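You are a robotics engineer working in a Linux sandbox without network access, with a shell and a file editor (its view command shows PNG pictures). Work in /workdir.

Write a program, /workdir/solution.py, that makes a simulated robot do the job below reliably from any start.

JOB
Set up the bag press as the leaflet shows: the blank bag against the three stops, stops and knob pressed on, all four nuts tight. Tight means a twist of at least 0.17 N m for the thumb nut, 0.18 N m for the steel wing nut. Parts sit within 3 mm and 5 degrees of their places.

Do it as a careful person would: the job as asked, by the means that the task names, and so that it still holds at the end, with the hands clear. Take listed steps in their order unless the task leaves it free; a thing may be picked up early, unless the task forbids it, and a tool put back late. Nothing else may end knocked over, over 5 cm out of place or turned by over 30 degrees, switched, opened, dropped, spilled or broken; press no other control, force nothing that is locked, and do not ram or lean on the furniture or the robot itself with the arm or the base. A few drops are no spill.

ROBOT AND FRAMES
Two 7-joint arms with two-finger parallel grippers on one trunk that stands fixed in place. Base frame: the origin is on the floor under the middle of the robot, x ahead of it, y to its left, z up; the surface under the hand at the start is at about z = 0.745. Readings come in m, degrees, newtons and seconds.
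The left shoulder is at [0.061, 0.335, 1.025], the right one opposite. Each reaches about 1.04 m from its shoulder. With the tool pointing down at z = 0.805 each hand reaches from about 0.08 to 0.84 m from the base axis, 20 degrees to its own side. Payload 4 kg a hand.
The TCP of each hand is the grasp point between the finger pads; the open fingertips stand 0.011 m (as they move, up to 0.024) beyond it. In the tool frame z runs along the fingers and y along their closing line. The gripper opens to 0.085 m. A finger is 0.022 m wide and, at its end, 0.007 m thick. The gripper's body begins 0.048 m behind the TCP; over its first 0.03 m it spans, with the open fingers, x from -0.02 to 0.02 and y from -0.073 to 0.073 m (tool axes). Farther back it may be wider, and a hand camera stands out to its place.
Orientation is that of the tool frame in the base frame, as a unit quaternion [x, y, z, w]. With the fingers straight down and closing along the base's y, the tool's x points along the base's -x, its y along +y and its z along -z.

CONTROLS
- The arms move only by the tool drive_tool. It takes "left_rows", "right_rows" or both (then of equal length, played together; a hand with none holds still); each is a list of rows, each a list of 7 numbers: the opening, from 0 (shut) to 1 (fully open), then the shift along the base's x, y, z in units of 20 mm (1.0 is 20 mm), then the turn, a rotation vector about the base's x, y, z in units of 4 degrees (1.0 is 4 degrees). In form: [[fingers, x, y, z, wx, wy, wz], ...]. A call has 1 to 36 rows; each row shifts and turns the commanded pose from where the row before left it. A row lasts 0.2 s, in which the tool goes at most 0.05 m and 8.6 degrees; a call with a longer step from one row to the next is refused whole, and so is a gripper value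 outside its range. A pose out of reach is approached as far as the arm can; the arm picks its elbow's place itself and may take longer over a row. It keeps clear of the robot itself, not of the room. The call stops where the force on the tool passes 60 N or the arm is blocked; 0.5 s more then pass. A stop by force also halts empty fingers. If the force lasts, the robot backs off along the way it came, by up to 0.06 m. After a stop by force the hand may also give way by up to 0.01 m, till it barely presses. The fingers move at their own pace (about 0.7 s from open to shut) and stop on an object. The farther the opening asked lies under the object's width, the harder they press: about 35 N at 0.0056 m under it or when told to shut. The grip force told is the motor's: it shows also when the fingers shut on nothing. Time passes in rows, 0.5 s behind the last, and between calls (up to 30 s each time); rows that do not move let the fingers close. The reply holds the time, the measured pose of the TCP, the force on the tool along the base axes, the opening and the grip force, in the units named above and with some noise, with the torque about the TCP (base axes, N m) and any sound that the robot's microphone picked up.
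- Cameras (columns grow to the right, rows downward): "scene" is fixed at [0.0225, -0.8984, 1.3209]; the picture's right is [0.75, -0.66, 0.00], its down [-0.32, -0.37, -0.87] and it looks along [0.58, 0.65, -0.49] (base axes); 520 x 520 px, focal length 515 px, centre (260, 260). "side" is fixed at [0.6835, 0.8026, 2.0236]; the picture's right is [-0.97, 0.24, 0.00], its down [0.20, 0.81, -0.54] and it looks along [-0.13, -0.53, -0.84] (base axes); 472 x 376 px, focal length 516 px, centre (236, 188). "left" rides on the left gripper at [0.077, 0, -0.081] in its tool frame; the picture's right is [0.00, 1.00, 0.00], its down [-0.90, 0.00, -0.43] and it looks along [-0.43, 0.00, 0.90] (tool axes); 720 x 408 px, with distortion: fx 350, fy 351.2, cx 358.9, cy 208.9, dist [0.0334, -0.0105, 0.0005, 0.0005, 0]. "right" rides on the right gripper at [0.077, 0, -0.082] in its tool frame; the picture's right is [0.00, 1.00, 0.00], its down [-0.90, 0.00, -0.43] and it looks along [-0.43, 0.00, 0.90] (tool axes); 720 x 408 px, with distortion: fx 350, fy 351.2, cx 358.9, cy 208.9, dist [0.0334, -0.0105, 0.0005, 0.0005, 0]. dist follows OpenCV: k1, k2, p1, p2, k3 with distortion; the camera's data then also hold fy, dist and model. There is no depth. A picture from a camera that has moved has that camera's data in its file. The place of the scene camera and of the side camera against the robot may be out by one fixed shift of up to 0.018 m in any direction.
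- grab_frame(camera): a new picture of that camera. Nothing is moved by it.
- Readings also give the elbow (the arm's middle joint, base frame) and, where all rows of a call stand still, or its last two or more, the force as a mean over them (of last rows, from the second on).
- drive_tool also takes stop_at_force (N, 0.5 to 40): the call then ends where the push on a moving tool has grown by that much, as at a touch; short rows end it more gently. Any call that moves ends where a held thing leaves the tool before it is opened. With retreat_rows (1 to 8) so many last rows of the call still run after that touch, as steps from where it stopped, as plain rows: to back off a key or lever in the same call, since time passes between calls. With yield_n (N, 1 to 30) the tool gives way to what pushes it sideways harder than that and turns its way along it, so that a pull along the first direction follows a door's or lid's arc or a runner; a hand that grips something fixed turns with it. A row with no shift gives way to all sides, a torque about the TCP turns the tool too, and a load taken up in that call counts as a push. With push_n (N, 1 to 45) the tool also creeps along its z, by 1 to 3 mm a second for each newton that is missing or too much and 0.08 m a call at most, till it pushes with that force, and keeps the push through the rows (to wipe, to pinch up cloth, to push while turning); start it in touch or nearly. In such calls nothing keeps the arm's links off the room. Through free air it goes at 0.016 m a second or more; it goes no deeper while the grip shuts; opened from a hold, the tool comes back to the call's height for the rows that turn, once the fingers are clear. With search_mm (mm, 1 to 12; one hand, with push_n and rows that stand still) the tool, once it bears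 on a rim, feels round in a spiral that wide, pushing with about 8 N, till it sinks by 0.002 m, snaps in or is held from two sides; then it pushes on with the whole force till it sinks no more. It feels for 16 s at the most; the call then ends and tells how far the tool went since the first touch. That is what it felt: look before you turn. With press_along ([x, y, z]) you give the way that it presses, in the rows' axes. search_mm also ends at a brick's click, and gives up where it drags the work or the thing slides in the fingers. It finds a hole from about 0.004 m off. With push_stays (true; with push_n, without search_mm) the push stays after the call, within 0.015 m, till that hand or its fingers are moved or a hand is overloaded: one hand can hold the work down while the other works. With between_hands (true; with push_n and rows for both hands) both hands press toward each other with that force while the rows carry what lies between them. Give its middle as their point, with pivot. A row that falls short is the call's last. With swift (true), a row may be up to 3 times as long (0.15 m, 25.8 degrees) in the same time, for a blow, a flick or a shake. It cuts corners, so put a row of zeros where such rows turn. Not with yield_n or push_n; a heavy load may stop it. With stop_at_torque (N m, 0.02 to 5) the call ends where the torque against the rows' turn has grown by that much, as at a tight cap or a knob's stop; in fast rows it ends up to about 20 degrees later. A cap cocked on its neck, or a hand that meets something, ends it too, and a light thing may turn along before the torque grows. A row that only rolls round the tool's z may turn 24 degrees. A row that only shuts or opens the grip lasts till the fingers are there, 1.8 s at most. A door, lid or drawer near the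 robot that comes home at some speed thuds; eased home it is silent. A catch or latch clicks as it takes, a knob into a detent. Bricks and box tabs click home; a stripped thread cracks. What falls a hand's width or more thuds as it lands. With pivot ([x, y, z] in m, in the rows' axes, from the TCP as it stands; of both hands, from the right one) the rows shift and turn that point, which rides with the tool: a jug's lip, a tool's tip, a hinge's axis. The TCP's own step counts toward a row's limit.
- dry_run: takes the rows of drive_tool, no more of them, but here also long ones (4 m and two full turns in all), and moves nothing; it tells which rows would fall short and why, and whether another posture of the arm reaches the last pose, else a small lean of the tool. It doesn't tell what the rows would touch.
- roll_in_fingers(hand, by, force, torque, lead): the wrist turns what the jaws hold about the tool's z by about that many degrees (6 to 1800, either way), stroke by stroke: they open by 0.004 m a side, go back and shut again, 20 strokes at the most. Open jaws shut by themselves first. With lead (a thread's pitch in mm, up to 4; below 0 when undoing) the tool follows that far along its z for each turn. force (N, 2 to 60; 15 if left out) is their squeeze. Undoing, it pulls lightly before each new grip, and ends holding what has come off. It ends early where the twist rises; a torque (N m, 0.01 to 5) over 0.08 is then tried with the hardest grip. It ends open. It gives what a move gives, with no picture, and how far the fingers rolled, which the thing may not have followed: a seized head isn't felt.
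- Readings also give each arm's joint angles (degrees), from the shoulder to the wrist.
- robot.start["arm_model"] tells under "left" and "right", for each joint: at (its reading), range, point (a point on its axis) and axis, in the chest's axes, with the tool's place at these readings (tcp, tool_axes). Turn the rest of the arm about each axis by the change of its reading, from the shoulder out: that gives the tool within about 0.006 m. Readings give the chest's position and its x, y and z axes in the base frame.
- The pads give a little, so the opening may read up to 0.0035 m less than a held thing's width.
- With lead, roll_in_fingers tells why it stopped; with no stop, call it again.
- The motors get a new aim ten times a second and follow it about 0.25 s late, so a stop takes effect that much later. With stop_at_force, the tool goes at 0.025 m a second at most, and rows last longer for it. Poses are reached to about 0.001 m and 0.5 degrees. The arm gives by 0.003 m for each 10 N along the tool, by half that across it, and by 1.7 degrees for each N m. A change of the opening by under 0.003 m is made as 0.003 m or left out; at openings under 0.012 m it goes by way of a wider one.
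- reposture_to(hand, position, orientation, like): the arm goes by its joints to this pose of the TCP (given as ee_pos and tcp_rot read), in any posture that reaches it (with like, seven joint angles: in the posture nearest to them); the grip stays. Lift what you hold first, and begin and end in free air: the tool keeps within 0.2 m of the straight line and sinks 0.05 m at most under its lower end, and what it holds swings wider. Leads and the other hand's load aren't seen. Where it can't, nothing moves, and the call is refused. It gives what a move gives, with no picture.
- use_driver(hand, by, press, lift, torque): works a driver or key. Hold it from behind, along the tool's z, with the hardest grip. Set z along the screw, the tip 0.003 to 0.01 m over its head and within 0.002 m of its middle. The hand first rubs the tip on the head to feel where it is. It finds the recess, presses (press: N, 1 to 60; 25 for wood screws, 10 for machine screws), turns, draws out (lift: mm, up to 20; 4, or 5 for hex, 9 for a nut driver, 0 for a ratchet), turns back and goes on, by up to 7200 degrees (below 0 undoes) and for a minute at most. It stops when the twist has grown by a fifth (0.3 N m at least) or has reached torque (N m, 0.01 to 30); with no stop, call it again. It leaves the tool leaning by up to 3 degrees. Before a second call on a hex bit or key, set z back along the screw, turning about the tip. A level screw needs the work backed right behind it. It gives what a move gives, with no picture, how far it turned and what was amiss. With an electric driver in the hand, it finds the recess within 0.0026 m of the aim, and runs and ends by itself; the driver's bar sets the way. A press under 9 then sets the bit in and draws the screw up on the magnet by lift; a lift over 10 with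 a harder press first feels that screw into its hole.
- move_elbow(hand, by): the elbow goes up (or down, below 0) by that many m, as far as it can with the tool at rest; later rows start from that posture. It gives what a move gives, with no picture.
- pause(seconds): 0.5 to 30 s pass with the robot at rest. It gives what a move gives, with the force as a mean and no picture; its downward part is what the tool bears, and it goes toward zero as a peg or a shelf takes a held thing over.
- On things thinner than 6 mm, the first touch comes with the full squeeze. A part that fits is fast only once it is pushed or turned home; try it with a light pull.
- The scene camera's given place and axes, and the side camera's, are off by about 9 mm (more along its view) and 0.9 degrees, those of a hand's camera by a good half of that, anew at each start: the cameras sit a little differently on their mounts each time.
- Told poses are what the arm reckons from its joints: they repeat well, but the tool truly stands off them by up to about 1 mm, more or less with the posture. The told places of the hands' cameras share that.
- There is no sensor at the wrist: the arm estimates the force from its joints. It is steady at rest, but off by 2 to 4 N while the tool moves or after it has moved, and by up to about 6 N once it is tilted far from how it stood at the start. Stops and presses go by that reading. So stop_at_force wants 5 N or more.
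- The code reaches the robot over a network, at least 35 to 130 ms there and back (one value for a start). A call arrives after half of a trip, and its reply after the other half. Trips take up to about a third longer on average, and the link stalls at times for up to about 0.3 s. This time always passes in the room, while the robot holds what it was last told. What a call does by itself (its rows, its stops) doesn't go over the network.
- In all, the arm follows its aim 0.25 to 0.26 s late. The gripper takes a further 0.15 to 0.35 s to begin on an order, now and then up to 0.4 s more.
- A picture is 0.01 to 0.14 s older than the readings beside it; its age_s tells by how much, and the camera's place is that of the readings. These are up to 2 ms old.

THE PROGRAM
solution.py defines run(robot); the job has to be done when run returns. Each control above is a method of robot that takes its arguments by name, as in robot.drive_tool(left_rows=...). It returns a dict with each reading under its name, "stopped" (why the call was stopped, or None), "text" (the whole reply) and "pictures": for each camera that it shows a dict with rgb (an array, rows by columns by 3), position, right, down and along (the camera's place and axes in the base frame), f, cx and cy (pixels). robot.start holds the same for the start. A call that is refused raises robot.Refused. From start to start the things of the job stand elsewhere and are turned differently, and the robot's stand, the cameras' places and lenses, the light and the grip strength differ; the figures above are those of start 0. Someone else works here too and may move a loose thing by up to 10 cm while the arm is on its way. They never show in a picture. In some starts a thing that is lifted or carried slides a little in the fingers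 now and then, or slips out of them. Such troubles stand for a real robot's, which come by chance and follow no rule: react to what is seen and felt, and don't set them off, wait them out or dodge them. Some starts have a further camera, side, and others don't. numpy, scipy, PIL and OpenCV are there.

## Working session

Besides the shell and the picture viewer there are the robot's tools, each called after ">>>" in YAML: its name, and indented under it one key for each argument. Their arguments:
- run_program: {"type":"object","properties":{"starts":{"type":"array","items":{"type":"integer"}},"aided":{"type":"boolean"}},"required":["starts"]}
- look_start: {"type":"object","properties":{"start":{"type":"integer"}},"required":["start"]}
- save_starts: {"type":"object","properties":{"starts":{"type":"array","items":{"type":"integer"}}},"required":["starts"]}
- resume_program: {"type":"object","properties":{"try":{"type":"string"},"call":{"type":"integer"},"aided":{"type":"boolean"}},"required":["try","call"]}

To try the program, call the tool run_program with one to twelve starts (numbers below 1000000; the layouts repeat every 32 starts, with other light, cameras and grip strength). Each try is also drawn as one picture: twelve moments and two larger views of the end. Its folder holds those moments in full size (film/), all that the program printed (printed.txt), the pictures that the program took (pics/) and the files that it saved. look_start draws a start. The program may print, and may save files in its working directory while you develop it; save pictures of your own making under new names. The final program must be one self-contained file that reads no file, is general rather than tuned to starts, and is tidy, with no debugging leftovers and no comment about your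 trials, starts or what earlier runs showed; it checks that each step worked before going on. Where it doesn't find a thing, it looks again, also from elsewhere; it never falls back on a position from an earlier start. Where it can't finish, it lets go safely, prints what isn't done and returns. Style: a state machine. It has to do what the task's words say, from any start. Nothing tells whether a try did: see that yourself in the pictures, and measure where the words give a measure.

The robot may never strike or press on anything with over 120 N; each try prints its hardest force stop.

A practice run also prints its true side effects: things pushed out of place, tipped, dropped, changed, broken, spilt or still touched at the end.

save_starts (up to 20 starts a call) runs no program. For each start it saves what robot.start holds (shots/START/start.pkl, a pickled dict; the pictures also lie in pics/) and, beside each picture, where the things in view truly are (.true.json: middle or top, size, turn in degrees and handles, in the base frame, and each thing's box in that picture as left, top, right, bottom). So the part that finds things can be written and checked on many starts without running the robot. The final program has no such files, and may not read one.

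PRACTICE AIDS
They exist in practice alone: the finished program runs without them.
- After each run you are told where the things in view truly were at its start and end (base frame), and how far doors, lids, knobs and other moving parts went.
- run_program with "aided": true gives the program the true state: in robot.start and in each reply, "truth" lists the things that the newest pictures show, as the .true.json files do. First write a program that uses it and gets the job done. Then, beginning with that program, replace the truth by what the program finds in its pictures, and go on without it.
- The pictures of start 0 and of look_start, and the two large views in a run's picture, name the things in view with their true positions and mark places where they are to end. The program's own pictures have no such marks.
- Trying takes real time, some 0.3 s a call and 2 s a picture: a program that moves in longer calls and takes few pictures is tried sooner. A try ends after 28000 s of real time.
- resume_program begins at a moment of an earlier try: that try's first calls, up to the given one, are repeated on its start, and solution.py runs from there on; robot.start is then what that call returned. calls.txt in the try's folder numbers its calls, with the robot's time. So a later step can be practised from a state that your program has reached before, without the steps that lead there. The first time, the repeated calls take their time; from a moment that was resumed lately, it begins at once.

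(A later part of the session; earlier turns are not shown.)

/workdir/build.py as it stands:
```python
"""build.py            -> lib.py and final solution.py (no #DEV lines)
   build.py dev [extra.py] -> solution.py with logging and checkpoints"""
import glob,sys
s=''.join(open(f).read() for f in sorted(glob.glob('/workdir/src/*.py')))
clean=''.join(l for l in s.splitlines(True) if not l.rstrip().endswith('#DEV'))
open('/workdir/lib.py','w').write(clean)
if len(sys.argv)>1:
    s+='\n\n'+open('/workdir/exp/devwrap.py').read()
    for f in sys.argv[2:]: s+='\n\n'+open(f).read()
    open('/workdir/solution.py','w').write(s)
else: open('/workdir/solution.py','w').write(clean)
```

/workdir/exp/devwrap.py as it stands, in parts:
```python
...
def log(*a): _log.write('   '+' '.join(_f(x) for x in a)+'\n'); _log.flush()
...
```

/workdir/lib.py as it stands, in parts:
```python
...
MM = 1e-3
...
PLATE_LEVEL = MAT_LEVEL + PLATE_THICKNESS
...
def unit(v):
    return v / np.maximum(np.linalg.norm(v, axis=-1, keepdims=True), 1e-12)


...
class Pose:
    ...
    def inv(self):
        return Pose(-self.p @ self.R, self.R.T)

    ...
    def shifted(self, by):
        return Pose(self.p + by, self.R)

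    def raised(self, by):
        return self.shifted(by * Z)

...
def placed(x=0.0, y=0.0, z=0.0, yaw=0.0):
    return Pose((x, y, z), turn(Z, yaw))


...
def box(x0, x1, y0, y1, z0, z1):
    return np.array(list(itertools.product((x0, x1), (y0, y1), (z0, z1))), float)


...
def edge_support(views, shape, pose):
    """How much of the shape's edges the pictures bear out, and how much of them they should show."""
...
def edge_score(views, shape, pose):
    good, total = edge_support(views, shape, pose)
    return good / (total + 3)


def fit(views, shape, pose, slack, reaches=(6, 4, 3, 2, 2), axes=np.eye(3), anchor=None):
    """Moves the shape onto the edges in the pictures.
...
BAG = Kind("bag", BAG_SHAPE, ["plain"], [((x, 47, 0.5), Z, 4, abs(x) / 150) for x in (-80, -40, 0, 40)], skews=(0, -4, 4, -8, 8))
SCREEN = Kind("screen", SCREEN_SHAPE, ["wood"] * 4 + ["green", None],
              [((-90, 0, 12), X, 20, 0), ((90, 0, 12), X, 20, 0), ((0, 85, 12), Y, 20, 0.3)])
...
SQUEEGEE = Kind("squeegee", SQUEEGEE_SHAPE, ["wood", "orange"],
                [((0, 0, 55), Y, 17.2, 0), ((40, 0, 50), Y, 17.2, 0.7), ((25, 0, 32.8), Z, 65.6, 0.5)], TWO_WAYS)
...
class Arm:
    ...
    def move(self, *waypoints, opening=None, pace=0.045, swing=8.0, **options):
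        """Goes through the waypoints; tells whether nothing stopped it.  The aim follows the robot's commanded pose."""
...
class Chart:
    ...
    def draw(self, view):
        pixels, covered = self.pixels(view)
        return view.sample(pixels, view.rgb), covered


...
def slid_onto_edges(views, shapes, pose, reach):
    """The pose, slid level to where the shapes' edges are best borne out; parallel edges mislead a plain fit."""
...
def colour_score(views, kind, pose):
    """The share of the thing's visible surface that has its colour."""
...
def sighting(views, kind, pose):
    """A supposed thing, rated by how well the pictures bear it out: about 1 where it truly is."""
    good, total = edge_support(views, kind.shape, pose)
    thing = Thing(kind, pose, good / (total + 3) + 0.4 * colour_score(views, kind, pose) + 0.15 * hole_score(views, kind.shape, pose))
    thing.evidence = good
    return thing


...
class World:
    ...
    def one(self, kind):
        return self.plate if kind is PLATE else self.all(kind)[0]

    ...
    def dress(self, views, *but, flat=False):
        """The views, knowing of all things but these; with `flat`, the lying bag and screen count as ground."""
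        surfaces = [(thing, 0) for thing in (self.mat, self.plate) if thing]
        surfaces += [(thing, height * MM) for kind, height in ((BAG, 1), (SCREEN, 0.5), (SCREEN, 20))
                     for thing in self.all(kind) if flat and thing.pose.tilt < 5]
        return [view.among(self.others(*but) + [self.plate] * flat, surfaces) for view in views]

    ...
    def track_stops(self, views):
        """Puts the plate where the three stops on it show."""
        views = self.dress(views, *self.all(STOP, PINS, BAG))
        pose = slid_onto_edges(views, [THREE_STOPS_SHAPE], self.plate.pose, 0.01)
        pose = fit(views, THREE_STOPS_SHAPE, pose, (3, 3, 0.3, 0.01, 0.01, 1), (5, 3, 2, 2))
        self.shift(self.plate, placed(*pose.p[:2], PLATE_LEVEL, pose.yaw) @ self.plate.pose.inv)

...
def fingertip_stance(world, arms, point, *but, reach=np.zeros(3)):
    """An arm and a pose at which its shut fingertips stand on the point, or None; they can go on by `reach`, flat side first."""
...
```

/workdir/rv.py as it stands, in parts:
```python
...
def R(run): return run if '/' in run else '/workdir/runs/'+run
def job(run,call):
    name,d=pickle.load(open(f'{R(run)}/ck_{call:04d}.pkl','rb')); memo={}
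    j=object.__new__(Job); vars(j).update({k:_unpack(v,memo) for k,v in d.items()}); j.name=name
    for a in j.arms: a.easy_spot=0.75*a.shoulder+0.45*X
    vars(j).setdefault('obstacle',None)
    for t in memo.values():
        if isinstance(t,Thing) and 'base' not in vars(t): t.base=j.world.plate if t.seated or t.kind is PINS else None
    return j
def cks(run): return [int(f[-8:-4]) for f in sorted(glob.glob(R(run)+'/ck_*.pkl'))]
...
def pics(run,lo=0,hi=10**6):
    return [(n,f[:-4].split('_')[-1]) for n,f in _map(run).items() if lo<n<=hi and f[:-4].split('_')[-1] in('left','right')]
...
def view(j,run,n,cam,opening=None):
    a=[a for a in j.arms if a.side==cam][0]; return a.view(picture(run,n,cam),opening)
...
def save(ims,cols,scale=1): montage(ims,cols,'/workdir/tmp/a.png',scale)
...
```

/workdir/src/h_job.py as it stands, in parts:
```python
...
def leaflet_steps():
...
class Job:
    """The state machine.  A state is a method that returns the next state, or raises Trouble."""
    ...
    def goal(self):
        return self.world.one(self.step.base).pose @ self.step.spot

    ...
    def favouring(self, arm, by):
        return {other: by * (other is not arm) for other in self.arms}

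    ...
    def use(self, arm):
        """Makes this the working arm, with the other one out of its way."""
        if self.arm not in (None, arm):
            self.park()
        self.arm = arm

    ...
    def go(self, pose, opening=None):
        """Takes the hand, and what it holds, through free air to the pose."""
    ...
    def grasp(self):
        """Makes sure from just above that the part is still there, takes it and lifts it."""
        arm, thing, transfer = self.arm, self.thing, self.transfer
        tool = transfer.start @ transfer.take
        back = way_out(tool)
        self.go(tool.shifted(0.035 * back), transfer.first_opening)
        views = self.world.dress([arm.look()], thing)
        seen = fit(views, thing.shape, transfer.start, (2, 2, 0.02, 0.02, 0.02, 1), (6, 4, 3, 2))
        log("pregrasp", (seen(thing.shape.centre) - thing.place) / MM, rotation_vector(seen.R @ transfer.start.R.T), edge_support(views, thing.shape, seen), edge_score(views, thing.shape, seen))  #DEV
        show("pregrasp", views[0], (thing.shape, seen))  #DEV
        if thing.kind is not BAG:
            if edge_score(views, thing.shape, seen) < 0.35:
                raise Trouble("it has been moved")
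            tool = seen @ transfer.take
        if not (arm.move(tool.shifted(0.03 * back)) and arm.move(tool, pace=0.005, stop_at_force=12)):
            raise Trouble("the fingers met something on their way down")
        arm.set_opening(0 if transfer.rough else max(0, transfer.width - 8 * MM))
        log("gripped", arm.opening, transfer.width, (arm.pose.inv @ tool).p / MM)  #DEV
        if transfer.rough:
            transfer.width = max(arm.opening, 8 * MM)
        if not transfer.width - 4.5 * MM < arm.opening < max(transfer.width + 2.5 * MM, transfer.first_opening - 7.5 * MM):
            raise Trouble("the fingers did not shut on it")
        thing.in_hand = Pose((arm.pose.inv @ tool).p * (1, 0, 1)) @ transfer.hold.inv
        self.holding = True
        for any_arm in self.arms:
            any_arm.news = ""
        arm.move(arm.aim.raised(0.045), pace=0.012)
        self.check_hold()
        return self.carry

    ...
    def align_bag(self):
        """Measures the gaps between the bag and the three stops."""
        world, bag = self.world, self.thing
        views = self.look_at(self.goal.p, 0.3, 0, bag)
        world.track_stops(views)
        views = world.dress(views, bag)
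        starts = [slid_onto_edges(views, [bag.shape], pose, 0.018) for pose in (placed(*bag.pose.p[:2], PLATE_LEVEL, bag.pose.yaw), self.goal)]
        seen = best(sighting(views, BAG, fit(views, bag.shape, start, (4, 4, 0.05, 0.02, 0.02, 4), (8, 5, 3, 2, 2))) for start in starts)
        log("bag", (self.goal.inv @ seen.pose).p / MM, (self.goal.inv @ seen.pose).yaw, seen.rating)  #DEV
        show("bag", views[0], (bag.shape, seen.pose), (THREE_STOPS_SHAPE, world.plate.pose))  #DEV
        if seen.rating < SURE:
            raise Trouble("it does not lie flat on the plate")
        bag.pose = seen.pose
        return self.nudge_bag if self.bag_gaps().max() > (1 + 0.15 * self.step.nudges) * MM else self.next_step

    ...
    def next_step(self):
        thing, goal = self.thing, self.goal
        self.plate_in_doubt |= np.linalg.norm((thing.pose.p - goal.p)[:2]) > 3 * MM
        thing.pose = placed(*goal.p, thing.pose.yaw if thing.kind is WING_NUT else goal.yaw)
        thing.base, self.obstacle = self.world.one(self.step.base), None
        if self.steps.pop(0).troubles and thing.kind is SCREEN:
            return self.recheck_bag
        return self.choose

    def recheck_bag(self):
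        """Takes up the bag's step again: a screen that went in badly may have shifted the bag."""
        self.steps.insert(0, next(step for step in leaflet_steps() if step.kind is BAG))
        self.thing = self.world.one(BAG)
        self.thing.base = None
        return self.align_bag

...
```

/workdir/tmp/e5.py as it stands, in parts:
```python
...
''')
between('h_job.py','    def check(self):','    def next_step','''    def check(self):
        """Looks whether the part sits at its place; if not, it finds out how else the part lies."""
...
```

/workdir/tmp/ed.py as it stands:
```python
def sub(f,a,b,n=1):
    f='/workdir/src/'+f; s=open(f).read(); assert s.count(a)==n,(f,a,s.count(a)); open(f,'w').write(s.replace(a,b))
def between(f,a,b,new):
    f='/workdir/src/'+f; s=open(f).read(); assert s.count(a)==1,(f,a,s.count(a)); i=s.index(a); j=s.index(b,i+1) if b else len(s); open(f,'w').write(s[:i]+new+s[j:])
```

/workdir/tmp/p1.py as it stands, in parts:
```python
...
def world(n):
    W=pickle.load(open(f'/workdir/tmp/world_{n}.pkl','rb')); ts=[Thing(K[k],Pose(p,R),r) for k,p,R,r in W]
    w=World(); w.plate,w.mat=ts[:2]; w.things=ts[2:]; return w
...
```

```bash
cd /workdir && cp -r src tmp/src_039 && cat > tmp/e1.py <<'E'
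from ed import *
sub('h_job.py','''        """Makes sure from just above that the part is still there, takes it and lifts it."""''','''        """Makes sure from just above, if the part shows from there, that it has not been moved; takes it and lifts it."""''')
sub('h_job.py','''        if thing.kind is not BAG:
            if edge_score(views, thing.shape, seen) < 0.35:''','''        if thing.kind is not BAG and edge_support(views, thing.shape, seen)[1] > 20:
            if edge_score(views, thing.shape, seen) < 0.35:''')
sub('h_job.py','''        if self.steps.pop(0).troubles and thing.kind is SCREEN:
            return self.recheck_bag
        return self.choose
''','''        done = self.steps.pop(0)
        return self.recheck_bag if done.kind is SQUEEGEE or done.kind is SCREEN and done.troubles else self.choose
''')
sub('h_job.py','''Takes up the bag's step again: a screen that went in badly may have shifted the bag.''','''Takes up the bag's step again: the bag lies loose, and the work above it may have shifted it.''')
E
cd tmp && python3 e1.py && cd .. && cat > exp/shove.py <<'E'
def HOOK(job):
    rng=np.random.default_rng(int(abs(job.arms[0].pose.p[0])*1e4)); f0=Job.recheck_bag
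    def recheck_bag(self):
        if not self.steps:
            bag=self.world.one(BAG); R=bag.pose.R
            for edge,way,far in (((-145,35,0),X,rng.uniform(3,12)),((146,-57.5,0),Y,rng.uniform(3,18))):
                start=bag.pose(np.multiply(edge,MM)-9*MM*way); reach=R@way*(far+2.4)*MM
                st=fingertip_stance(self.world,self.favouring(self.arm,2),start,bag,reach=reach)
                log('SHOVE',edge,far,bool(st))
                if st:
                    arm,pose=st; self.use(arm); self.go(pose.raised(0.015),0); arm.move(pose.raised(0.014),pose.raised(-2*MM),pace=0.004)
                    pose=pose.raised(arm.pose.p[2]-pose.p[2]-0.2*MM); arm.move(pose,pose.shifted(reach),pace=0.002)
                    arm.move(pose.shifted(reach-2*MM*unit(reach)),pose.raised(0.03),pace=0.01)
        return f0(self)
    Job.recheck_bag=recheck_bag
E
python3 build.py && cat > tmp/q1.py <<'E'
from rv import *
run='039_start286'
j=job(run,cks(run)[-1]); w=j.world; bag=w.one(BAG)
j.steps=[s for s in leaflet_steps() if s.kind is BAG]; j.thing=bag
for lo,hi in((566,570),):
    views=[view(j,run,*p,0.085) for p in pics(run,lo,hi)]
    w.track_stops(views); views=w.dress(views,bag)
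    starts = [slid_onto_edges(views, [bag.shape], pose, 0.018) for pose in (placed(*bag.pose.p[:2], PLATE_LEVEL, bag.pose.yaw), j.goal@placed(0.01,0.005,0,5))]
    for s in starts:
        seen=sighting(views, BAG, fit(views, bag.shape, s, (4, 4, 0.05, 0.02, 0.02, 4), (8, 5, 3, 2, 2)))
        print((j.goal.inv@seen.pose).p/MM,(j.goal.inv@seen.pose).yaw,seen.rating)
E
./py tmp/q1.py
```

```text
[-0.4   0.35  0.  ] 0.13428825886645726 0.843545209274366
[-0.23 -2.63  0.  ] 1.5202418624685972 0.7496631900694102
```

```bash
cd /workdir && cat >> tmp/q1.py <<'E'
seen=sighting(views, BAG, fit(views, bag.shape, starts[0], (4, 4, 0.05, 0.02, 0.02, 4), (8, 5, 3, 2, 2)))
print(edge_score(views,bag.shape,seen.pose),colour_score(views,BAG,seen.pose))
save([draw(v,[(bag.shape,seen.pose)],900,30) for v in views],1)
E
./py tmp/q1.py; grep -n "BAG_SHAPE" -A6 src/b_shapes.py | head -30
```

```text
[-0.4   0.35  0.  ] 0.13428825886645726 0.843545209274366
[-0.23 -2.63  0.  ] 1.5202418624685972 0.7496631900694102
0.552012062682396 0.7288328664799253
53:BAG_SHAPE = Shape([box(-145, 112.3, -57.5, 57.5, 0, 1), box(125.6, 145, -57.5, 57.5, 0, 1),
54-                   box(112.3, 125.6, -57.5, -27.5, 0, 1), box(112.3, 125.6, 27.5, 57.5, 0, 1)], step=3)
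55-HOLDER_SHAPE = Shape(trough(128, 22, 17, 116, 8.4), step=2.5)
56-BAG_STAND_SHAPE = Shape([box(-70, 70, -10.6, 10.6, 0, 21)], step=2.5)
57-MAT_SHAPE = Shape([box(-468.5, 468.5, -282.5, 282.5, -9, 0)], step=8)
58-LEAFLET_SHAPE = Shape([np.array([(x, y + dy, z) for x in (-210, 210) for y, z in ((0, 3), (148, 259)) for dy in (0, 1)])], step=6)
59-EASEL_SHAPE = Shape([np.array([(x, y, z) for x in (-210, 210) for y, z in ((-2, 0), (148, 260), (200, 260), (200, 0))])], step=6)
```

View /workdir/tmp/a.png

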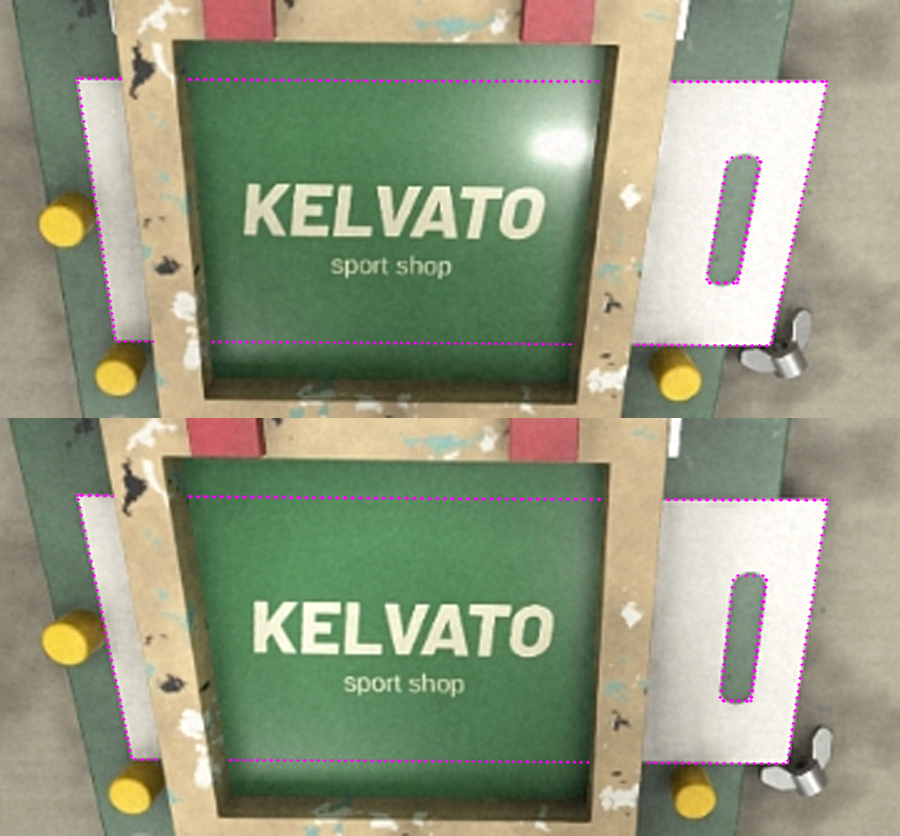

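```bash
cd /workdir && grep -n "SCREEN_SHAPE" -A3 src/b_shapes.py; cat src/b_shapes.py | sed -n 1,52p
```

```text
51:SCREEN_SHAPE = Shape(trough(200, 190, 20, 160, 150) + [box(-80, 80, -75, 75, 0, 0.5)] + SCREEN_PINS, step=3)
52-SQUEEGEE_SHAPE = Shape([box(-55, 55, -8.6, 8.6, 26, 65.6), box(-56, 56, -3, 3, 0, 26)], step=2.5)
53-BAG_SHAPE = Shape([box(-145, 112.3, -57.5, 57.5, 0, 1), box(125.6, 145, -57.5, 57.5, 0, 1),
54-                   box(112.3, 125.6, -57.5, -27.5, 0, 1), box(112.3, 125.6, 27.5, 57.5, 0, 1)], step=3)


# ---------------------------------------------------------------- the things, measured in mm

def pin(x, y, radius, top, foot=0.0, taper=1.2):
    return lathe([(radius, foot), (radius, top - 2.8), (radius - taper, top)], (x, y), 16)


def trough(length, width, height, inner_length, inner_width, y=0.0):
    a, b, c, d = length / 2, width / 2, inner_length / 2, inner_width / 2
    return [box(-a, a, y - b, y - d, 0, height), box(-a, a, y + d, y + b, 0, height),
            box(-a, -c, y - d, y + d, 0, height), box(c, a, y - d, y + d, 0, height)]


def bores(places, bottom, top, radius):
    return [disc((x, y, z), normal, radius) for x, y in places for z, normal in ((top, Z), (bottom, -Z))]


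# The plate's frame lies in the middle of its top: x to the robot's right, y away from the robot.
STOP_PINS = [(-135, 1.3), (-122, -68.2), (122, -68.2)]
REST_PLACES = [(-83, -103.7), (83, -103.7)]
HINGE_STUDS = [(-118, 121.8), (118, 121.8)]
SLOT_Y = -138
PLATE_PINS = ([pin(x, y, 3, 9.2) for x, y in STOP_PINS]
              + [pin(x + dx, y, 2.55, 14.4) for x, y in REST_PLACES for dx in (-8, 8)]
              + [pin(x, y, 2.8, 40.2, taper=0.8) for x, y in HINGE_STUDS] + [pin(x, y + 17, 3, 27.8) for x, y in HINGE_STUDS])
PLATE_BODY = [box(-146, 146, -150.4, 150.4, -18, 0)] + trough(126, 22, 18, 114, 8.6, SLOT_Y)
PLATE_SHAPE = Shape(PLATE_BODY, step=3)
PINS_SHAPE = Shape(PLATE_PINS, step=2)
WHOLE_PLATE_SHAPE = Shape(PLATE_BODY + PLATE_PINS, step=3)

WING = [(6, 3.9), (14.5, 8.6), (19.7, 18), (17, 23), (10, 21), (5.7, 12)]
BAR_STUDS = [(-55, 8), (55, 8)]
BAR_PINS = [pin(x, y, 2.8, 44, 22, 0.8) for x, y in BAR_STUDS]
SCREEN_PINS = [pin(0, -85, 3, 29, 20)]

STOP_SHAPE = Shape([lathe([(9, 0), (9, 18)])], [disc((0, 0, 0), -Z, 3)], fillet=1.45)
THREE_STOPS_SHAPE = Shape([lathe([(9, 0), (9, 18)], xy) for xy in STOP_PINS], fillet=1.45)
REST_SHAPE = Shape([box(-16, 16, -8, 8, 0, 22), box(-16, 16, 8, 25, 0, 3)], bores([(-8, 0), (8, 0)], 0, 22, 2.9), fillet=0.2)
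BLOCK_SHAPE = Shape([box(-11.9, 11.9, -11.8, 25.3, 0, 21), box(-11.9, 11.9, -21.2, -11.8, 0, 9.3),
                     box(-11.9, 11.9, -30.5, -21.2, 0, 21)], bores([(0, 0), (0, 17.3)], 0, 21, 3.4), fillet=0.3)
KEEPER_SHAPE = Shape([box(-11.8, 11.8, -30.6, 25.1, 0, 9)], bores([(0, 0), (0, 17.3)], 0, 9, 3.5), fillet=0.4)
THUMB_NUT_SHAPE = Shape([lathe([(11.8, 5.2), (11.8, 16)]), lathe([(6, 0), (6, 5.2)])], bores([(0, 0)], 0, 16, 3.1))
JAW_SHAPE = Shape([box(-12, 12, -26, 14, 0, 8.3), box(-12, 12, 8.6, 14, -8.3, 0)], bores([(0, 0)], 0, 8.3, 3.3))
WING_NUT_SHAPE = Shape([lathe([(7.5, 0), (7.5, 12)]), slab(WING, -1.7, 1.7), slab([(-x, z) for x, z in WING], -1.7, 1.7)],
                       bores([(0, 0)], 0, 12, 3))
KNOB_SHAPE = Shape([lathe([(10, 12), (12, 14), (12, 23.7), (11.3, 25.3), (9.7, 26)]), lathe([(7, 0), (7, 12)])],
                   [disc((0, 0, 0), -Z, 3)])
BAR_SHAPE = Shape([box(-105, 105, 0, 16, 0, 22), box(-105, 105, -20, 0, 0, 3), box(-105, -101, -20, 0, 3, 12),
                   box(101, 105, -20, 0, 3, 12), lathe([(3, -129), (3, 129)], (8.3, 13.8), 16, (1, 2, 0))] + BAR_PINS, step=2.5)
SCREEN_SHAPE = Shape(trough(200, 190, 20, 160, 150) + [box(-80, 80, -75, 75, 0, 0.5)] + SCREEN_PINS, step=3)
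SQUEEGEE_SHAPE = Shape([box(-55, 55, -8.6, 8.6, 26, 65.6), box(-56, 56, -3, 3, 0, 26)], step=2.5)
```

```bash
cd /workdir && cat > tmp/e1.py <<'E'
from ed import *
sub('b_shapes.py','box(-80, 80, -75, 75, 0, 0.5)','box(-80, 80, -75, 75, 0, 0.8)')
sub('h_job.py','''        starts = [slid_onto_edges(views, [bag.shape], pose, 0.018) for pose in (placed(*bag.pose.p[:2], PLATE_LEVEL, bag.pose.yaw), self.goal)]
''','''        guesses = [placed(*bag.pose.p[:2], PLATE_LEVEL, bag.pose.yaw)] + [self.goal @ placed(yaw=yaw) for yaw in range(-9, 10, 3)]
        starts = [slid_onto_edges(views, [bag.shape], pose, 0.022) for pose in guesses]
''')
E
cd tmp && python3 e1.py && cd .. && python3 build.py && ./py tmp/q1.py && cat > tmp/q2.py <<'E'
from rv import *
import time
run='039_start286'
j=job(run,cks(run)[-1]); w=j.world; bag=w.one(BAG)
j.steps=[s for s in leaflet_steps() if s.kind is BAG]; j.thing=bag
print(pics(run,800,860))
for lo,hi in((802,807),(827,831),(849,853),(707,711)):
    t=time.time()
    views=[view(j,run,*p,0.085) for p in pics(run,lo,hi)]
    views=w.dress(views,bag)
    starts = [slid_onto_edges(views, [bag.shape], j.goal@placed(yaw=y), 0.022) for y in range(-9,10,3)]
    for s in starts:
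        seen=sighting(views, BAG, fit(views, bag.shape, s, (4, 4, 0.05, 0.02, 0.02, 4), (8, 5, 3, 2, 2)))
        print((j.goal.inv@seen.pose).p/MM,round((j.goal.inv@seen.pose).yaw,1),round(seen.rating,2))
    print(time.time()-t)
E
./py tmp/q2.py
```

```text
[-0.4   0.35  0.  ] 0.13462403795370556 1.297596469073755
[-0.4   0.33  0.  ] 0.13976578768018408 1.2977557561646673
0.9004157589518684 0.9929517753047165
[(805, 'right'), (807, 'right'), (809, 'right'), (811, 'right'), (813, 'right'), (819, 'right'), (829, 'right'), (831, 'right'), (833, 'right'), (835, 'right'), (837, 'right'), (843, 'right'), (851, 'right'), (853, 'right')]
[11.49  5.45  0.  ] -7.0 0.55
[11.76 -4.91  0.  ] -1.8 0.57
[ 14.26 -20.83   0.  ] 6.0 0.73
[11.11  7.43 -0.01] 6.6 1.19
[11.11  7.37 -0.01] 6.6 1.19
[11.12  7.3  -0.01] 6.7 1.19
[11.13  7.2  -0.01] 6.7 1.19
1.4807353019714355
[11.65  7.23  0.  ] -8.4 0.46
[-15.51 -18.47  -0.  ] -5.1 0.51
[ 8.32 -5.21 -0.  ] -2.3 0.48
[11.57  7.33  0.  ] 6.5 1.13
[11.5   7.07 -0.  ] 6.6 1.16
[11.46  6.92 -0.  ] 6.7 1.16
[11.39  6.68 -0.  ] 6.8 1.15
1.1037044525146484
[-14.27 -22.12  -0.  ] -7.6 0.48
[11.63  2.04  0.  ] -5.3 0.56
[ 12.75 -11.46  -0.  ] 1.2 0.64
[11.38  7.79  0.  ] 6.5 1.2
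[11.37  7.61  0.  ] 6.6 1.2
[11.36  7.55  0.01] 6.6 1.2
[11.36  7.42  0.01] 6.7 1.2
1.058828592300415
[11.22  7.54 -0.  ] -8.5 0.51
[10.04  4.5  -0.  ] -6.8 0.48
[18.22 22.24  0.  ] -2.7 0.62
[11.91  7.25 -0.01] 6.6 1.05
[11.94  7.11 -0.01] 6.7 1.05
[11.97  6.96 -0.01] 6.8 1.05
[11.99  6.77 -0.01] 6.8 1.06
0.6050429344177246
```

```bash
cd /workdir && echo '{"real":4800,"troubles":14}' > tmp/conf.json && python3 build.py dev exp/shove.py && (nohup sh -c 'for i in $(seq 1 100); do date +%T; free -m | sed -n 2p; ps -eo rss,pcpu,args --sort=-rss | head -4 | cut -c1-100; sleep 30; done' > tmp/mem.log 2>&1 &)
```

```text
(no output)
```

>>> run_program:
  starts: [319,291,292,298,299,302,303]

```text
start 319: the program ran to its end; ended at 1770 s after 925 calls; force stops 0; side effects: none; picture: runs/040_start319/film.png
truly, at the start (base frame, m): screen rest middle [0.312, -0.103, 0.765], turned 104.0 degrees; screen rest middle [0.695, -0.357, 0.765], turned -149.0 degrees; hinge block middle [0.518, -0.258, 0.764], turned 175.0 degrees; hinge block middle [0.549, -0.374, 0.764], turned 151.0 degrees; hinge bar middle [0.595, 0.274, 0.776], turned -86.0 degrees; hinge keeper middle [0.541, -0.466, 0.758], turned -161.0 degrees; hinge keeper middle [0.661, -0.465, 0.758], turned 115.0 degrees; flat paper bag middle [0.654, 0.29, 0.815], turned -90.0 degrees; small printing screen middle [0.433, 0.322, 0.768], turned -1.0 degrees; clamp jaw middle [0.479, -0.382, 0.759], turned -90.0 degrees; clamp jaw middle [0.479, -0.444, 0.759], turned -90.0 degrees; small squeegee middle [0.405, -0.545, 0.754], turned -168.0 degrees; register stop middle [0.312, -0.263, 0.763], turned -78.0 degrees; register stop middle [0.339, -0.299, 0.763], turned -179.0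 degrees; register stop middle [0.344, -0.385, 0.763], turned 82.0 degrees; thumb nut middle [0.417, -0.245, 0.762], turned -90.0 degrees
truly, at the end (base frame, m): screen rest middle [0.401, -0.112, 0.783], turned -90.0 degrees; screen rest middle [0.401, 0.054, 0.783], turned -89.0 degrees; hinge block middle [0.616, 0.089, 0.782], turned -90.0 degrees; hinge block middle [0.615, -0.147, 0.782], turned -90.0 degrees; hinge bar middle [0.59, -0.029, 0.794], turned -90.0 degrees; hinge keeper middle [0.616, 0.088, 0.797], turned -90.0 degrees; hinge keeper middle [0.615, -0.147, 0.797], turned -90.0 degrees; flat paper bag middle [0.495, -0.05, 0.773], turned -90.0 degrees; small printing screen middle [0.496, -0.03, 0.789], turned -90.0 degrees; clamp jaw middle [0.594, 0.026, 0.795], turned -90.0 degrees; clamp jaw middle [0.593, -0.084, 0.795], turned -90.0 degrees; small squeegee middle [0.359, -0.03, 0.807], turned 90.0 degrees; register stop middle [0.498, 0.106, 0.781], turned -96.0 degrees; register stop middle [0.428, 0.093, 0.781], turned -114.0 degrees; register stop middle [0.428, -0.151, 0.781], turned 173.0 degrees; thumb nut middle [0.619, 0.089, 0.81], turned 167.0 degrees
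The bag press is set up.
left 0 t 1770 real 2196 calls 925

start 291: the program ran to its end; ended at 2104 s after 1036 calls; force stops 0; side effects: none; picture: runs/040_start291/film.png
truly, at the start (base frame, m): screen rest middle [0.366, -0.261, 0.765], turned -177.0 degrees; screen rest middle [0.529, -0.316, 0.765], turned -90.0 degrees; hinge block middle [0.679, -0.454, 0.764], turned -5.0 degrees; hinge block middle [0.607, -0.276, 0.764], turned 66.0 degrees; hinge bar middle [0.638, 0.282, 0.776], turned -90.0 degrees; hinge keeper middle [0.595, -0.475, 0.758], turned -16.0 degrees; hinge keeper middle [0.62, -0.215, 0.758], turned 117.0 degrees; flat paper bag middle [0.704, 0.29, 0.815], turned -90.0 degrees; small printing screen middle [0.495, 0.282, 0.768], turned -90.0 degrees; clamp jaw middle [0.529, -0.382, 0.759], turned -90.0 degrees; clamp jaw middle [0.529, -0.444, 0.759], turned -90.0 degrees; small squeegee middle [0.778, -0.329, 0.787], turned 16.0 degrees; register stop middle [0.41, -0.245, 0.763], turned -90.0 degrees; register stop middle [0.41, -0.307, 0.763], turned -90.0 degrees; register stop middle [0.373, -0.327, 0.763], turned 64.0 degrees; thumb nut middle [0.45, -0.237, 0.762], turned 94.0 degrees
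truly, at the end (base frame, m): screen rest middle [0.45, 0.054, 0.783], turned -90.0 degrees; screen rest middle [0.449, -0.112, 0.783], turned -90.0 degrees; hinge block middle [0.664, -0.148, 0.782], turned -90.0 degrees; hinge block middle [0.664, 0.088, 0.782], turned -91.0 degrees; hinge bar middle [0.638, -0.03, 0.794], turned -90.0 degrees; hinge keeper middle [0.664, -0.148, 0.797], turned -90.0 degrees; hinge keeper middle [0.664, 0.088, 0.797], turned -89.0 degrees; flat paper bag middle [0.545, -0.048, 0.773], turned -90.0 degrees; small printing screen middle [0.545, -0.03, 0.789], turned -90.0 degrees; clamp jaw middle [0.643, 0.025, 0.795], turned -91.0 degrees; clamp jaw middle [0.642, -0.085, 0.795], turned -90.0 degrees; small squeegee middle [0.407, -0.028, 0.807], turned 90.0 degrees; register stop middle [0.546, 0.106, 0.781], turned -34.0 degrees; register stop middle [0.477, 0.093, 0.781], turned 16.0 degrees; register stop middle [0.477, -0.151, 0.781], turned 41.0 degrees; thumb nut middle [0.667, -0.148, 0.81], turned -105.0 degrees
thumb nut: it slipped out of the fingers
thumb nut: it slipped out of the fingers
thumb nut: it is not where it was seen
thumb nut: it slipped out of the fingers
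squeegee: it does not sit at its place
squeegee: it does not go down
The bag press is set up.
left 0 t 2104 real 2718 calls 1036

start 292: the program ran to its end; ended at 2756 s after 1341 calls; force stops 0; side effects: none; picture: runs/040_start292/film.png
truly, at the start (base frame, m): screen rest middle [0.662, -0.425, 0.765], turned 3.0 degrees; screen rest middle [0.26, -0.208, 0.765], turned 101.0 degrees; hinge block middle [0.578, -0.267, 0.764], turned -112.0 degrees; hinge block middle [0.51, -0.357, 0.764], turned -90.0 degrees; hinge bar middle [0.704, 0.254, 0.776], turned 78.0 degrees; hinge keeper middle [0.573, -0.532, 0.758], turned 25.0 degrees; hinge keeper middle [0.5, -0.441, 0.758], turned -48.0 degrees; flat paper bag middle [0.604, 0.24, 0.815], turned -90.0 degrees; small printing screen middle [0.363, 0.268, 0.768], turned -99.0 degrees; clamp jaw middle [0.429, -0.432, 0.759], turned -90.0 degrees; clamp jaw middle [0.429, -0.494, 0.759], turned -90.0 degrees; small squeegee middle [0.597, -0.39, 0.789], turned -90.0 degrees; register stop middle [0.308, -0.278, 0.763], turned 39.0 degrees; register stop middle [0.31, -0.357, 0.763], turned -90.0 degrees; register stop middle [0.241, -0.404, 0.754], turned 87.0 degrees; thumb nut middle [0.352, -0.309, 0.762], turned -34.0 degrees
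truly, at the end (base frame, m): screen rest middle [0.35, 0.004, 0.783], turned -90.0 degrees; screen rest middle [0.35, -0.162, 0.783], turned -90.0 degrees; hinge block middle [0.565, 0.04, 0.782], turned -90.0 degrees; hinge block middle [0.566, -0.196, 0.782], turned -90.0 degrees; hinge bar middle [0.539, -0.079, 0.794], turned -90.0 degrees; hinge keeper middle [0.565, -0.197, 0.797], turned -89.0 degrees; hinge keeper middle [0.565, 0.04, 0.797], turned -91.0 degrees; flat paper bag middle [0.445, -0.098, 0.773], turned -90.0 degrees; small printing screen middle [0.445, -0.079, 0.789], turned -90.0 degrees; clamp jaw middle [0.543, -0.024, 0.795], turned -90.0 degrees; clamp jaw middle [0.543, -0.134, 0.795], turned -90.0 degrees; small squeegee middle [0.308, -0.078, 0.807], turned 90.0 degrees; register stop middle [0.446, 0.056, 0.781], turned 97.0 degrees; register stop middle [0.377, 0.043, 0.781], turned -104.0 degrees; register stop middle [0.378, -0.201, 0.781], turned -15.0 degrees; thumb nut middle [0.568, 0.039, 0.811], turned 74.0 degrees
The bag press is set up.
left 0 t 2756 real 3362 calls 1341

start 298: the program ran to its end; ended at 1831 s after 903 calls; force stops 0; side effects: none; picture: runs/040_start298/film.png
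truly, at the start (base frame, m): screen rest middle [0.433, -0.257, 0.765], turned 159.0 degrees; screen rest middle [0.562, -0.27, 0.765], turned -14.0 degrees; hinge block middle [0.778, -0.308, 0.764], turned 24.0 degrees; hinge block middle [0.625, -0.3, 0.764], turned -135.0 degrees; hinge bar middle [0.54, 0.224, 0.776], turned -176.0 degrees; hinge keeper middle [0.677, -0.155, 0.758], turned 95.0 degrees; hinge keeper middle [0.374, -0.341, 0.758], turned 95.0 degrees; flat paper bag middle [0.704, 0.34, 0.815], turned -90.0 degrees; small printing screen middle [0.461, 0.377, 0.768], turned -10.0 degrees; clamp jaw middle [0.529, -0.332, 0.759], turned -90.0 degrees; clamp jaw middle [0.529, -0.394, 0.759], turned -90.0 degrees; small squeegee middle [0.665, -0.443, 0.787], turned 58.0 degrees; register stop middle [0.379, -0.175, 0.763], turned 24.0 degrees; register stop middle [0.386, -0.283, 0.763], turned -31.0 degrees; register stop middle [0.427, -0.327, 0.763], turned 32.0 degrees; thumb nut middle [0.457, -0.201, 0.762], turned -111.0 degrees
truly, at the end (base frame, m): screen rest middle [0.45, 0.103, 0.783], turned -89.0 degrees; screen rest middle [0.451, -0.063, 0.783], turned -89.0 degrees; hinge block middle [0.665, -0.098, 0.782], turned -90.0 degrees; hinge block middle [0.664, 0.139, 0.782], turned -90.0 degrees; hinge bar middle [0.639, 0.021, 0.794], turned -90.0 degrees; hinge keeper middle [0.664, 0.139, 0.797], turned -90.0 degrees; hinge keeper middle [0.665, -0.097, 0.797], turned -90.0 degrees; flat paper bag middle [0.545, 0.001, 0.773], turned -90.0 degrees; small printing screen middle [0.546, 0.021, 0.789], turned -90.0 degrees; clamp jaw middle [0.643, 0.076, 0.795], turned -90.0 degrees; clamp jaw middle [0.643, -0.034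, 0.795], turned -91.0 degrees; small squeegee middle [0.408, 0.021, 0.807], turned 90.0 degrees; register stop middle [0.546, 0.155, 0.781], turned -66.0 degrees; register stop middle [0.477, 0.142, 0.781], turned 32.0 degrees; register stop middle [0.477, -0.102, 0.781], turned -60.0 degrees; thumb nut middle [0.667, 0.139, 0.811], turned 75.0 degrees
screen: it meets something on its way in
The bag press is set up.
left 0 t 1831 real 2480 calls 903

start 299: the program ran to its end; ended at 2338 s after 1090 calls; force stops 0; side effects: none; picture: runs/040_start299/film.png
truly, at the start (base frame, m): screen rest middle [0.867, -0.384, 0.765], turned -110.0 degrees; screen rest middle [0.515, -0.566, 0.761], turned 151.0 degrees; hinge block middle [0.742, -0.282, 0.764], turned 47.0 degrees; hinge block middle [0.664, -0.27, 0.764], turned -167.0 degrees; hinge bar middle [0.738, 0.232, 0.776], turned -90.0 degrees; hinge keeper middle [0.745, -0.536, 0.758], turned 33.0 degrees; hinge keeper middle [0.698, -0.427, 0.758], turned 39.0 degrees; flat paper bag middle [0.804, 0.24, 0.815], turned -90.0 degrees; small printing screen middle [0.562, 0.303, 0.768], turned -105.0 degrees; clamp jaw middle [0.629, -0.432, 0.759], turned -90.0 degrees; clamp jaw middle [0.629, -0.494, 0.759], turned -90.0 degrees; small squeegee middle [0.797, -0.39, 0.789], turned -90.0 degrees; register stop middle [0.5, -0.29, 0.763], turned -157.0 degrees; register stop middle [0.467, -0.345, 0.763], turned -167.0 degrees; register stop middle [0.51, -0.384, 0.763], turned 114.0 degrees; thumb nut middle [0.597, -0.274, 0.762], turned 8.0 degrees
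truly, at the end (base frame, m): screen rest middle [0.551, 0.004, 0.783], turned -90.0 degrees; screen rest middle [0.551, -0.162, 0.783], turned -90.0 degrees; hinge block middle [0.765, 0.039, 0.782], turned -90.0 degrees; hinge block middle [0.766, -0.197, 0.782], turned -89.0 degrees; hinge bar middle [0.74, -0.08, 0.794], turned -90.0 degrees; hinge keeper middle [0.766, -0.197, 0.797], turned -89.0 degrees; hinge keeper middle [0.765, 0.04, 0.797], turned -90.0 degrees; flat paper bag middle [0.645, -0.098, 0.773], turned -90.0 degrees; small printing screen middle [0.646, -0.079, 0.789], turned -90.0 degrees; clamp jaw middle [0.743, -0.024, 0.795], turned -91.0 degrees; clamp jaw middle [0.743, -0.134, 0.795], turned -91.0 degrees; small squeegee middle [0.509, -0.079, 0.807], turned 89.0 degrees; register stop middle [0.648, 0.056, 0.781], turned -54.0 degrees; register stop middle [0.578, 0.043, 0.781], turned -78.0 degrees; register stop middle [0.578, -0.201, 0.781], turned -174.0 degrees; thumb nut middle [0.769, 0.039, 0.81], turned 57.0 degrees
bag: it does not come to lie against the stops
The bag press is set up.
left 0 t 2338 real 2948 calls 1090

start 302: the program ran to its end; ended at 2413 s after 1127 calls; force stops 0; side effects: none; picture: runs/040_start302/film.png
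truly, at the start (base frame, m): screen rest middle [0.694, -0.135, 0.765], turned -109.0 degrees; screen rest middle [0.799, -0.348, 0.765], turned -81.0 degrees; hinge block middle [0.756, -0.133, 0.764], turned -12.0 degrees; hinge block middle [0.757, -0.409, 0.762], turned -57.0 degrees; hinge bar middle [0.738, 0.382, 0.776], turned -90.0 degrees; hinge keeper middle [0.603, -0.202, 0.758], turned 16.0 degrees; hinge keeper middle [0.887, -0.268, 0.758], turned 26.0 degrees; flat paper bag middle [0.804, 0.39, 0.815], turned -90.0 degrees; small printing screen middle [0.571, 0.399, 0.768], turned 1.0 degrees; clamp jaw middle [0.629, -0.282, 0.759], turned -90.0 degrees; clamp jaw middle [0.629, -0.344, 0.759], turned -90.0 degrees; small squeegee middle [0.797, -0.24, 0.789], turned -90.0 degrees; register stop middle [0.51, -0.145, 0.763], turned -90.0 degrees; register stop middle [0.473, -0.179, 0.763], turned 8.0 degrees; register stop middle [0.519, -0.285, 0.763], turned -128.0 degrees; thumb nut middle [0.599, -0.12, 0.762], turned 30.0 degrees
truly, at the end (base frame, m): screen rest middle [0.551, 0.154, 0.783], turned -90.0 degrees; screen rest middle [0.551, -0.013, 0.783], turned -90.0 degrees; hinge block middle [0.766, 0.188, 0.782], turned -90.0 degrees; hinge block middle [0.766, -0.048, 0.782], turned -90.0 degrees; hinge bar middle [0.74, 0.069, 0.794], turned -90.0 degrees; hinge keeper middle [0.766, 0.188, 0.797], turned -90.0 degrees; hinge keeper middle [0.766, -0.049, 0.797], turned -90.0 degrees; flat paper bag middle [0.646, 0.049, 0.773], turned -90.0 degrees; small printing screen middle [0.646, 0.069, 0.789], turned -90.0 degrees; clamp jaw middle [0.743, 0.123, 0.795], turned -90.0 degrees; clamp jaw middle [0.744, 0.014, 0.795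], turned -90.0 degrees; small squeegee middle [0.509, 0.071, 0.807], turned -90.0 degrees; register stop middle [0.648, 0.205, 0.781], turned 34.0 degrees; register stop middle [0.578, 0.192, 0.781], turned 147.0 degrees; register stop middle [0.578, -0.052, 0.781], turned 150.0 degrees; thumb nut middle [0.769, 0.188, 0.81], turned 72.0 degrees
The bag press is set up.
left 0 t 2413 real 2994 calls 1127

start 303: the program ran to its end; ended at 2509 s after 1184 calls; force stops 0; side effects: none; picture: runs/040_start303/film.png
truly, at the start (base frame, m): screen rest middle [0.652, -0.207, 0.765], turned -95.0 degrees; screen rest middle [0.693, -0.427, 0.765], turned -154.0 degrees; hinge block middle [0.696, -0.279, 0.764], turned -106.0 degrees; hinge block middle [0.763, -0.456, 0.764], turned 171.0 degrees; hinge bar middle [0.88, 0.336, 0.776], turned 96.0 degrees; hinge keeper middle [0.762, -0.231, 0.758], turned -155.0 degrees; hinge keeper middle [0.525, -0.505, 0.757], turned -62.0 degrees; flat paper bag middle [0.804, 0.29, 0.815], turned -90.0 degrees; small printing screen middle [0.595, 0.282, 0.768], turned -90.0 degrees; clamp jaw middle [0.629, -0.382, 0.759], turned -90.0 degrees; clamp jaw middle [0.629, -0.444, 0.759], turned -90.0 degrees; small squeegee middle [0.833, -0.444, 0.787], turned -72.0 degrees; register stop middle [0.514, -0.227, 0.763], turned -163.0 degrees; register stop middle [0.485, -0.279, 0.763], turned 83.0 degrees; register stop middle [0.536, -0.354, 0.763], turned -179.0 degrees; thumb nut middle [0.578, -0.225, 0.762], turned -69.0 degrees
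truly, at the end (base frame, m): screen rest middle [0.551, 0.054, 0.783], turned -90.0 degrees; screen rest middle [0.551, -0.113, 0.783], turned -90.0 degrees; hinge block middle [0.766, 0.089, 0.782], turned -90.0 degrees; hinge block middle [0.766, -0.148, 0.782], turned -90.0 degrees; hinge bar middle [0.74, -0.031, 0.794], turned -90.0 degrees; hinge keeper middle [0.766, 0.089, 0.797], turned -90.0 degrees; hinge keeper middle [0.766, -0.148, 0.797], turned -90.0 degrees; flat paper bag middle [0.654, -0.054, 0.773], turned -87.0 degrees; small printing screen middle [0.647, -0.031, 0.789], turned -90.0 degrees; clamp jaw middle [0.744, 0.025, 0.795], turned -91.0 degrees; clamp jaw middle [0.745, -0.086, 0.795], turned -90.0 degrees; small squeegee middle [0.509, -0.031, 0.807], turned 90.0 degrees; register stop middle [0.647, 0.105, 0.781], turned -84.0 degrees; register stop middle [0.578, 0.092, 0.781], turned -4.0 degrees; register stop middle [0.578, -0.152, 0.781], turned -133.0 degrees; thumb nut middle [0.768, 0.088, 0.81], turned -14.0 degrees
hinge bar: it slipped out of the fingers
hinge bar: it slipped out of the fingers
hinge bar: it slipped out of the fingers
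bag: it does not come to lie against the stops
bag: it does not come to lie against the stops
bag: it does not come to lie against the stops
bag: it does not come to lie against the stops
bag: it does not come to lie against the stops
bag: it does not come to lie against the stops
bag: it does not come to lie against the stops
bag: it does not come to lie against the stops
Not done: bag
left 1 t 2509 real 3158 calls 1184
```

```bash
cd /workdir; for s in 319 291 292 298 299 302 303; do echo "== $s"; awk '/SHOVE/{f=1} f' runs/040_start$s/log.txt | grep "SHOVE\|   bag\|nudged\|TROUBLE" | cut -c1-150 | head -30; done; grep -A1 "^[0-9]" tmp/mem.log | grep Mem | awk '{print $3}' | sort -n | tail -2; sed -n 200,206p tmp/mem.log
```

```text
== 319
   SHOVE (-145 35 0) 6.8 True
   SHOVE (146 -57.5 0) 9.1 True
   bag [2.1 2.5 -0.002] 1.418 1.28
   nudged [-7.4 -0.016 -0] [-0.5 0.206 0.2] 0.574 [-0.2 -0.5 -0.7]
   bag [1.933 -0.225 -0.01] 0.423 1.279
   nudged [-0.008 4.4 0] [-0.048 -1.045 0.4] -1.914 [-1.2 -0.3 0.3]
   bag [1.884 -0.123 -0.026] 0.478 1.265
   nudged [-0.007 4.4 0] [0.086 0.207 0.1] -2.2 [-1.1 0.6 0]
   bag [1.486 -0.246 -0.019] 0.447 1.274
   nudged [-0.007 4.0 0] [0.346 0.455 0.4] -2.3 [-0.6 -0.9 -1.2]
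   bag [1.098 -0.136 -0.01] 0.441 1.257
== 291
   SHOVE (-145 35 0) 4.2 True
   SHOVE (146 -57.5 0) 3.8 True
   bag [1.718 2.1 -0.022] 0.288 1.269
   nudged [-5.1 0.005 0] [0.028 -0.397 0.8] -0.107 [0.8 0.7 -0.5]
   bag [1.68 1.656 -0.019] 0.148 1.271
   nudged [-4.4 0.004 0] [-0.316 -0.072 0.3] -0.21 [0.6 -0.7 -0.3]
   bag [1.549 1.177 0.009] 0.019 1.247
   nudged [0.004 4.0 0] [-0.16 0.168 0.4] -2.0 [0.2 -0.4 -2.0]
   bag [-0.993 0.983 -0.014] -0.099 1.248
== 292
   SHOVE (-145 35 0) 9.1 True
   SHOVE (146 -57.5 0) 4.5 True
   bag [2.6 3.2 0.025] 0.504 1.236
   nudged [-6.6 -0.016 0] [1.162 -0.033 1.7] -0.253 [1.2 0.3 1.5]
   bag [2.5 3.0 0.02] 0.446 1.207
   nudged [-6.3 -0.017 0] [0.964 -0.006 1] 0.153 [0.1 2.1 -0.5]
   bag [2.3 2.7 0.017] 0.332 1.227
   nudged [-5.7 -0.014 0] [0.287 -0.12 0.9] -0.044 [1.9 1.2 0.7]
   bag [2.4 1.822 0.019] 0.11 1.216
   nudged [-0.013 4.9 -0] [0.259 -0.432 0.5] -2.2 [0.1 -2.3 -1.3]
   bag [-0.779 2.0 0.005] 0.099 1.186
   nudged [-4.7 -0.013 0] [-0.302 0.347 0.3] -0.234 [-0.7 0.5 0.2]
   bag [-0.821 0.855 0.026] -0.23 1.221
== 298
   SHOVE (-145 35 0) 3.2 True
   SHOVE (146 -57.5 0) 9.6 True
   bag [-0.877 4.1 -0.015] 0.921 1.097
   nudged [-8.2 -0.016 -0] [0.166 0.421 0.3] 0.084 [0.5 -0.5 -0.9]
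   bag [-1.05 1.832 -0.015] 0.134 1.116
   nudged [-4.6 -0.006 -0] [0.52 -0.829 0.2] -0.715 [1.1 -2.4 1.7]
   bag [-0.891 1.476 -0.024] 0.142 1.114
   nudged [-4.2 -0.006 -0] [0.195 -0.76 0.5] -0.706 [-0.2 -0.3 2.3]
   bag [-1.026 1.237 -0.019] -0.019 1.106
== 299
   SHOVE (-145 35 0) 10.4 True
   SHOVE (146 -57.5 0) 5.2 True
   bag [9.1 2.4 0.031] 0.86 1.228
   nudged [-0.021 11.5 -0] [0.08 0.055 -0.3] -1.854 [2.3 1.6 1.2]
   bag [-0.472 2.6 0.019] 0.566 1.244
   nudged [-6.1 -0.013 0] [0.39 0.285 0.4] 0.753 [1.8 1 1.9]
   bag [-0.688 -0.04 0.032] -0.273 1.251
== 302
   SHOVE (-145 35 0) 10.5 True
   SHOVE (146 -57.5 0) 5.8 True
   bag [0.84 2.7 0.024] 0.964 1.241
   nudged [-6.8 0.013 -0] [0.566 0.704 0.1] 1.166 [2.8 3.3 4.7]
   bag [0.884 1.721 0.005] 0.711 1.187
   nudged [-5.4 0.014 -0] [-0.583 0.267 0.3] 1.186 [0.9 2.6 1.5]
   bag [0.939 0.8 0.02] 0.393 1.224
   nudged [-4.0 0.01 -0] [0.761 0.577 0.2] 1.07 [2.7 3.2 2.4]
   bag [0.865 0.862 0.024] 0.353 1.206
   nudged [-4.0 0.01 -0] [0.502 0.374 0.1] 1.065 [0.9 2.9 3.1]
   bag [0.966 0.743 0.014] 0.391 1.215
== 303
   SHOVE (-145 35 0) 4.0 True
   SHOVE (146 -57.5 0) 14.6 True
   bag [4.9 8.7 0.014] 2.9 1.267
   TROUBLE it does not come to lie against the stops
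   bag [4.9 8.8 0.01] 2.9 1.254
   TROUBLE it does not come to lie against the stops
   bag [4.9 8.8 0.017] 2.9 1.25
   TROUBLE it does not come to lie against the stops
   bag [4.9 8.7 0.01] 2.9 1.263
   TROUBLE it does not come to lie against the stops
   bag [4.9 8.8 0.011] 2.9 1.245
   TROUBLE it does not come to lie against the stops
   bag [4.8 8.7 0.018] 2.9 1.261
   TROUBLE it does not come to lie against the stops
   bag [4.7 8.8 -0.001] 2.9 1.271
   TROUBLE it does not come to lie against the stops
   bag [4.8 8.7 0.01] 2.9 1.265
   TROUBLE it does not come to lie against the stops
3447
3457
Mem:            3984        3234         554          13         455         750
  RSS %CPU COMMAND
13:26:34
Mem:            3984        3231         577          13         435         752
```

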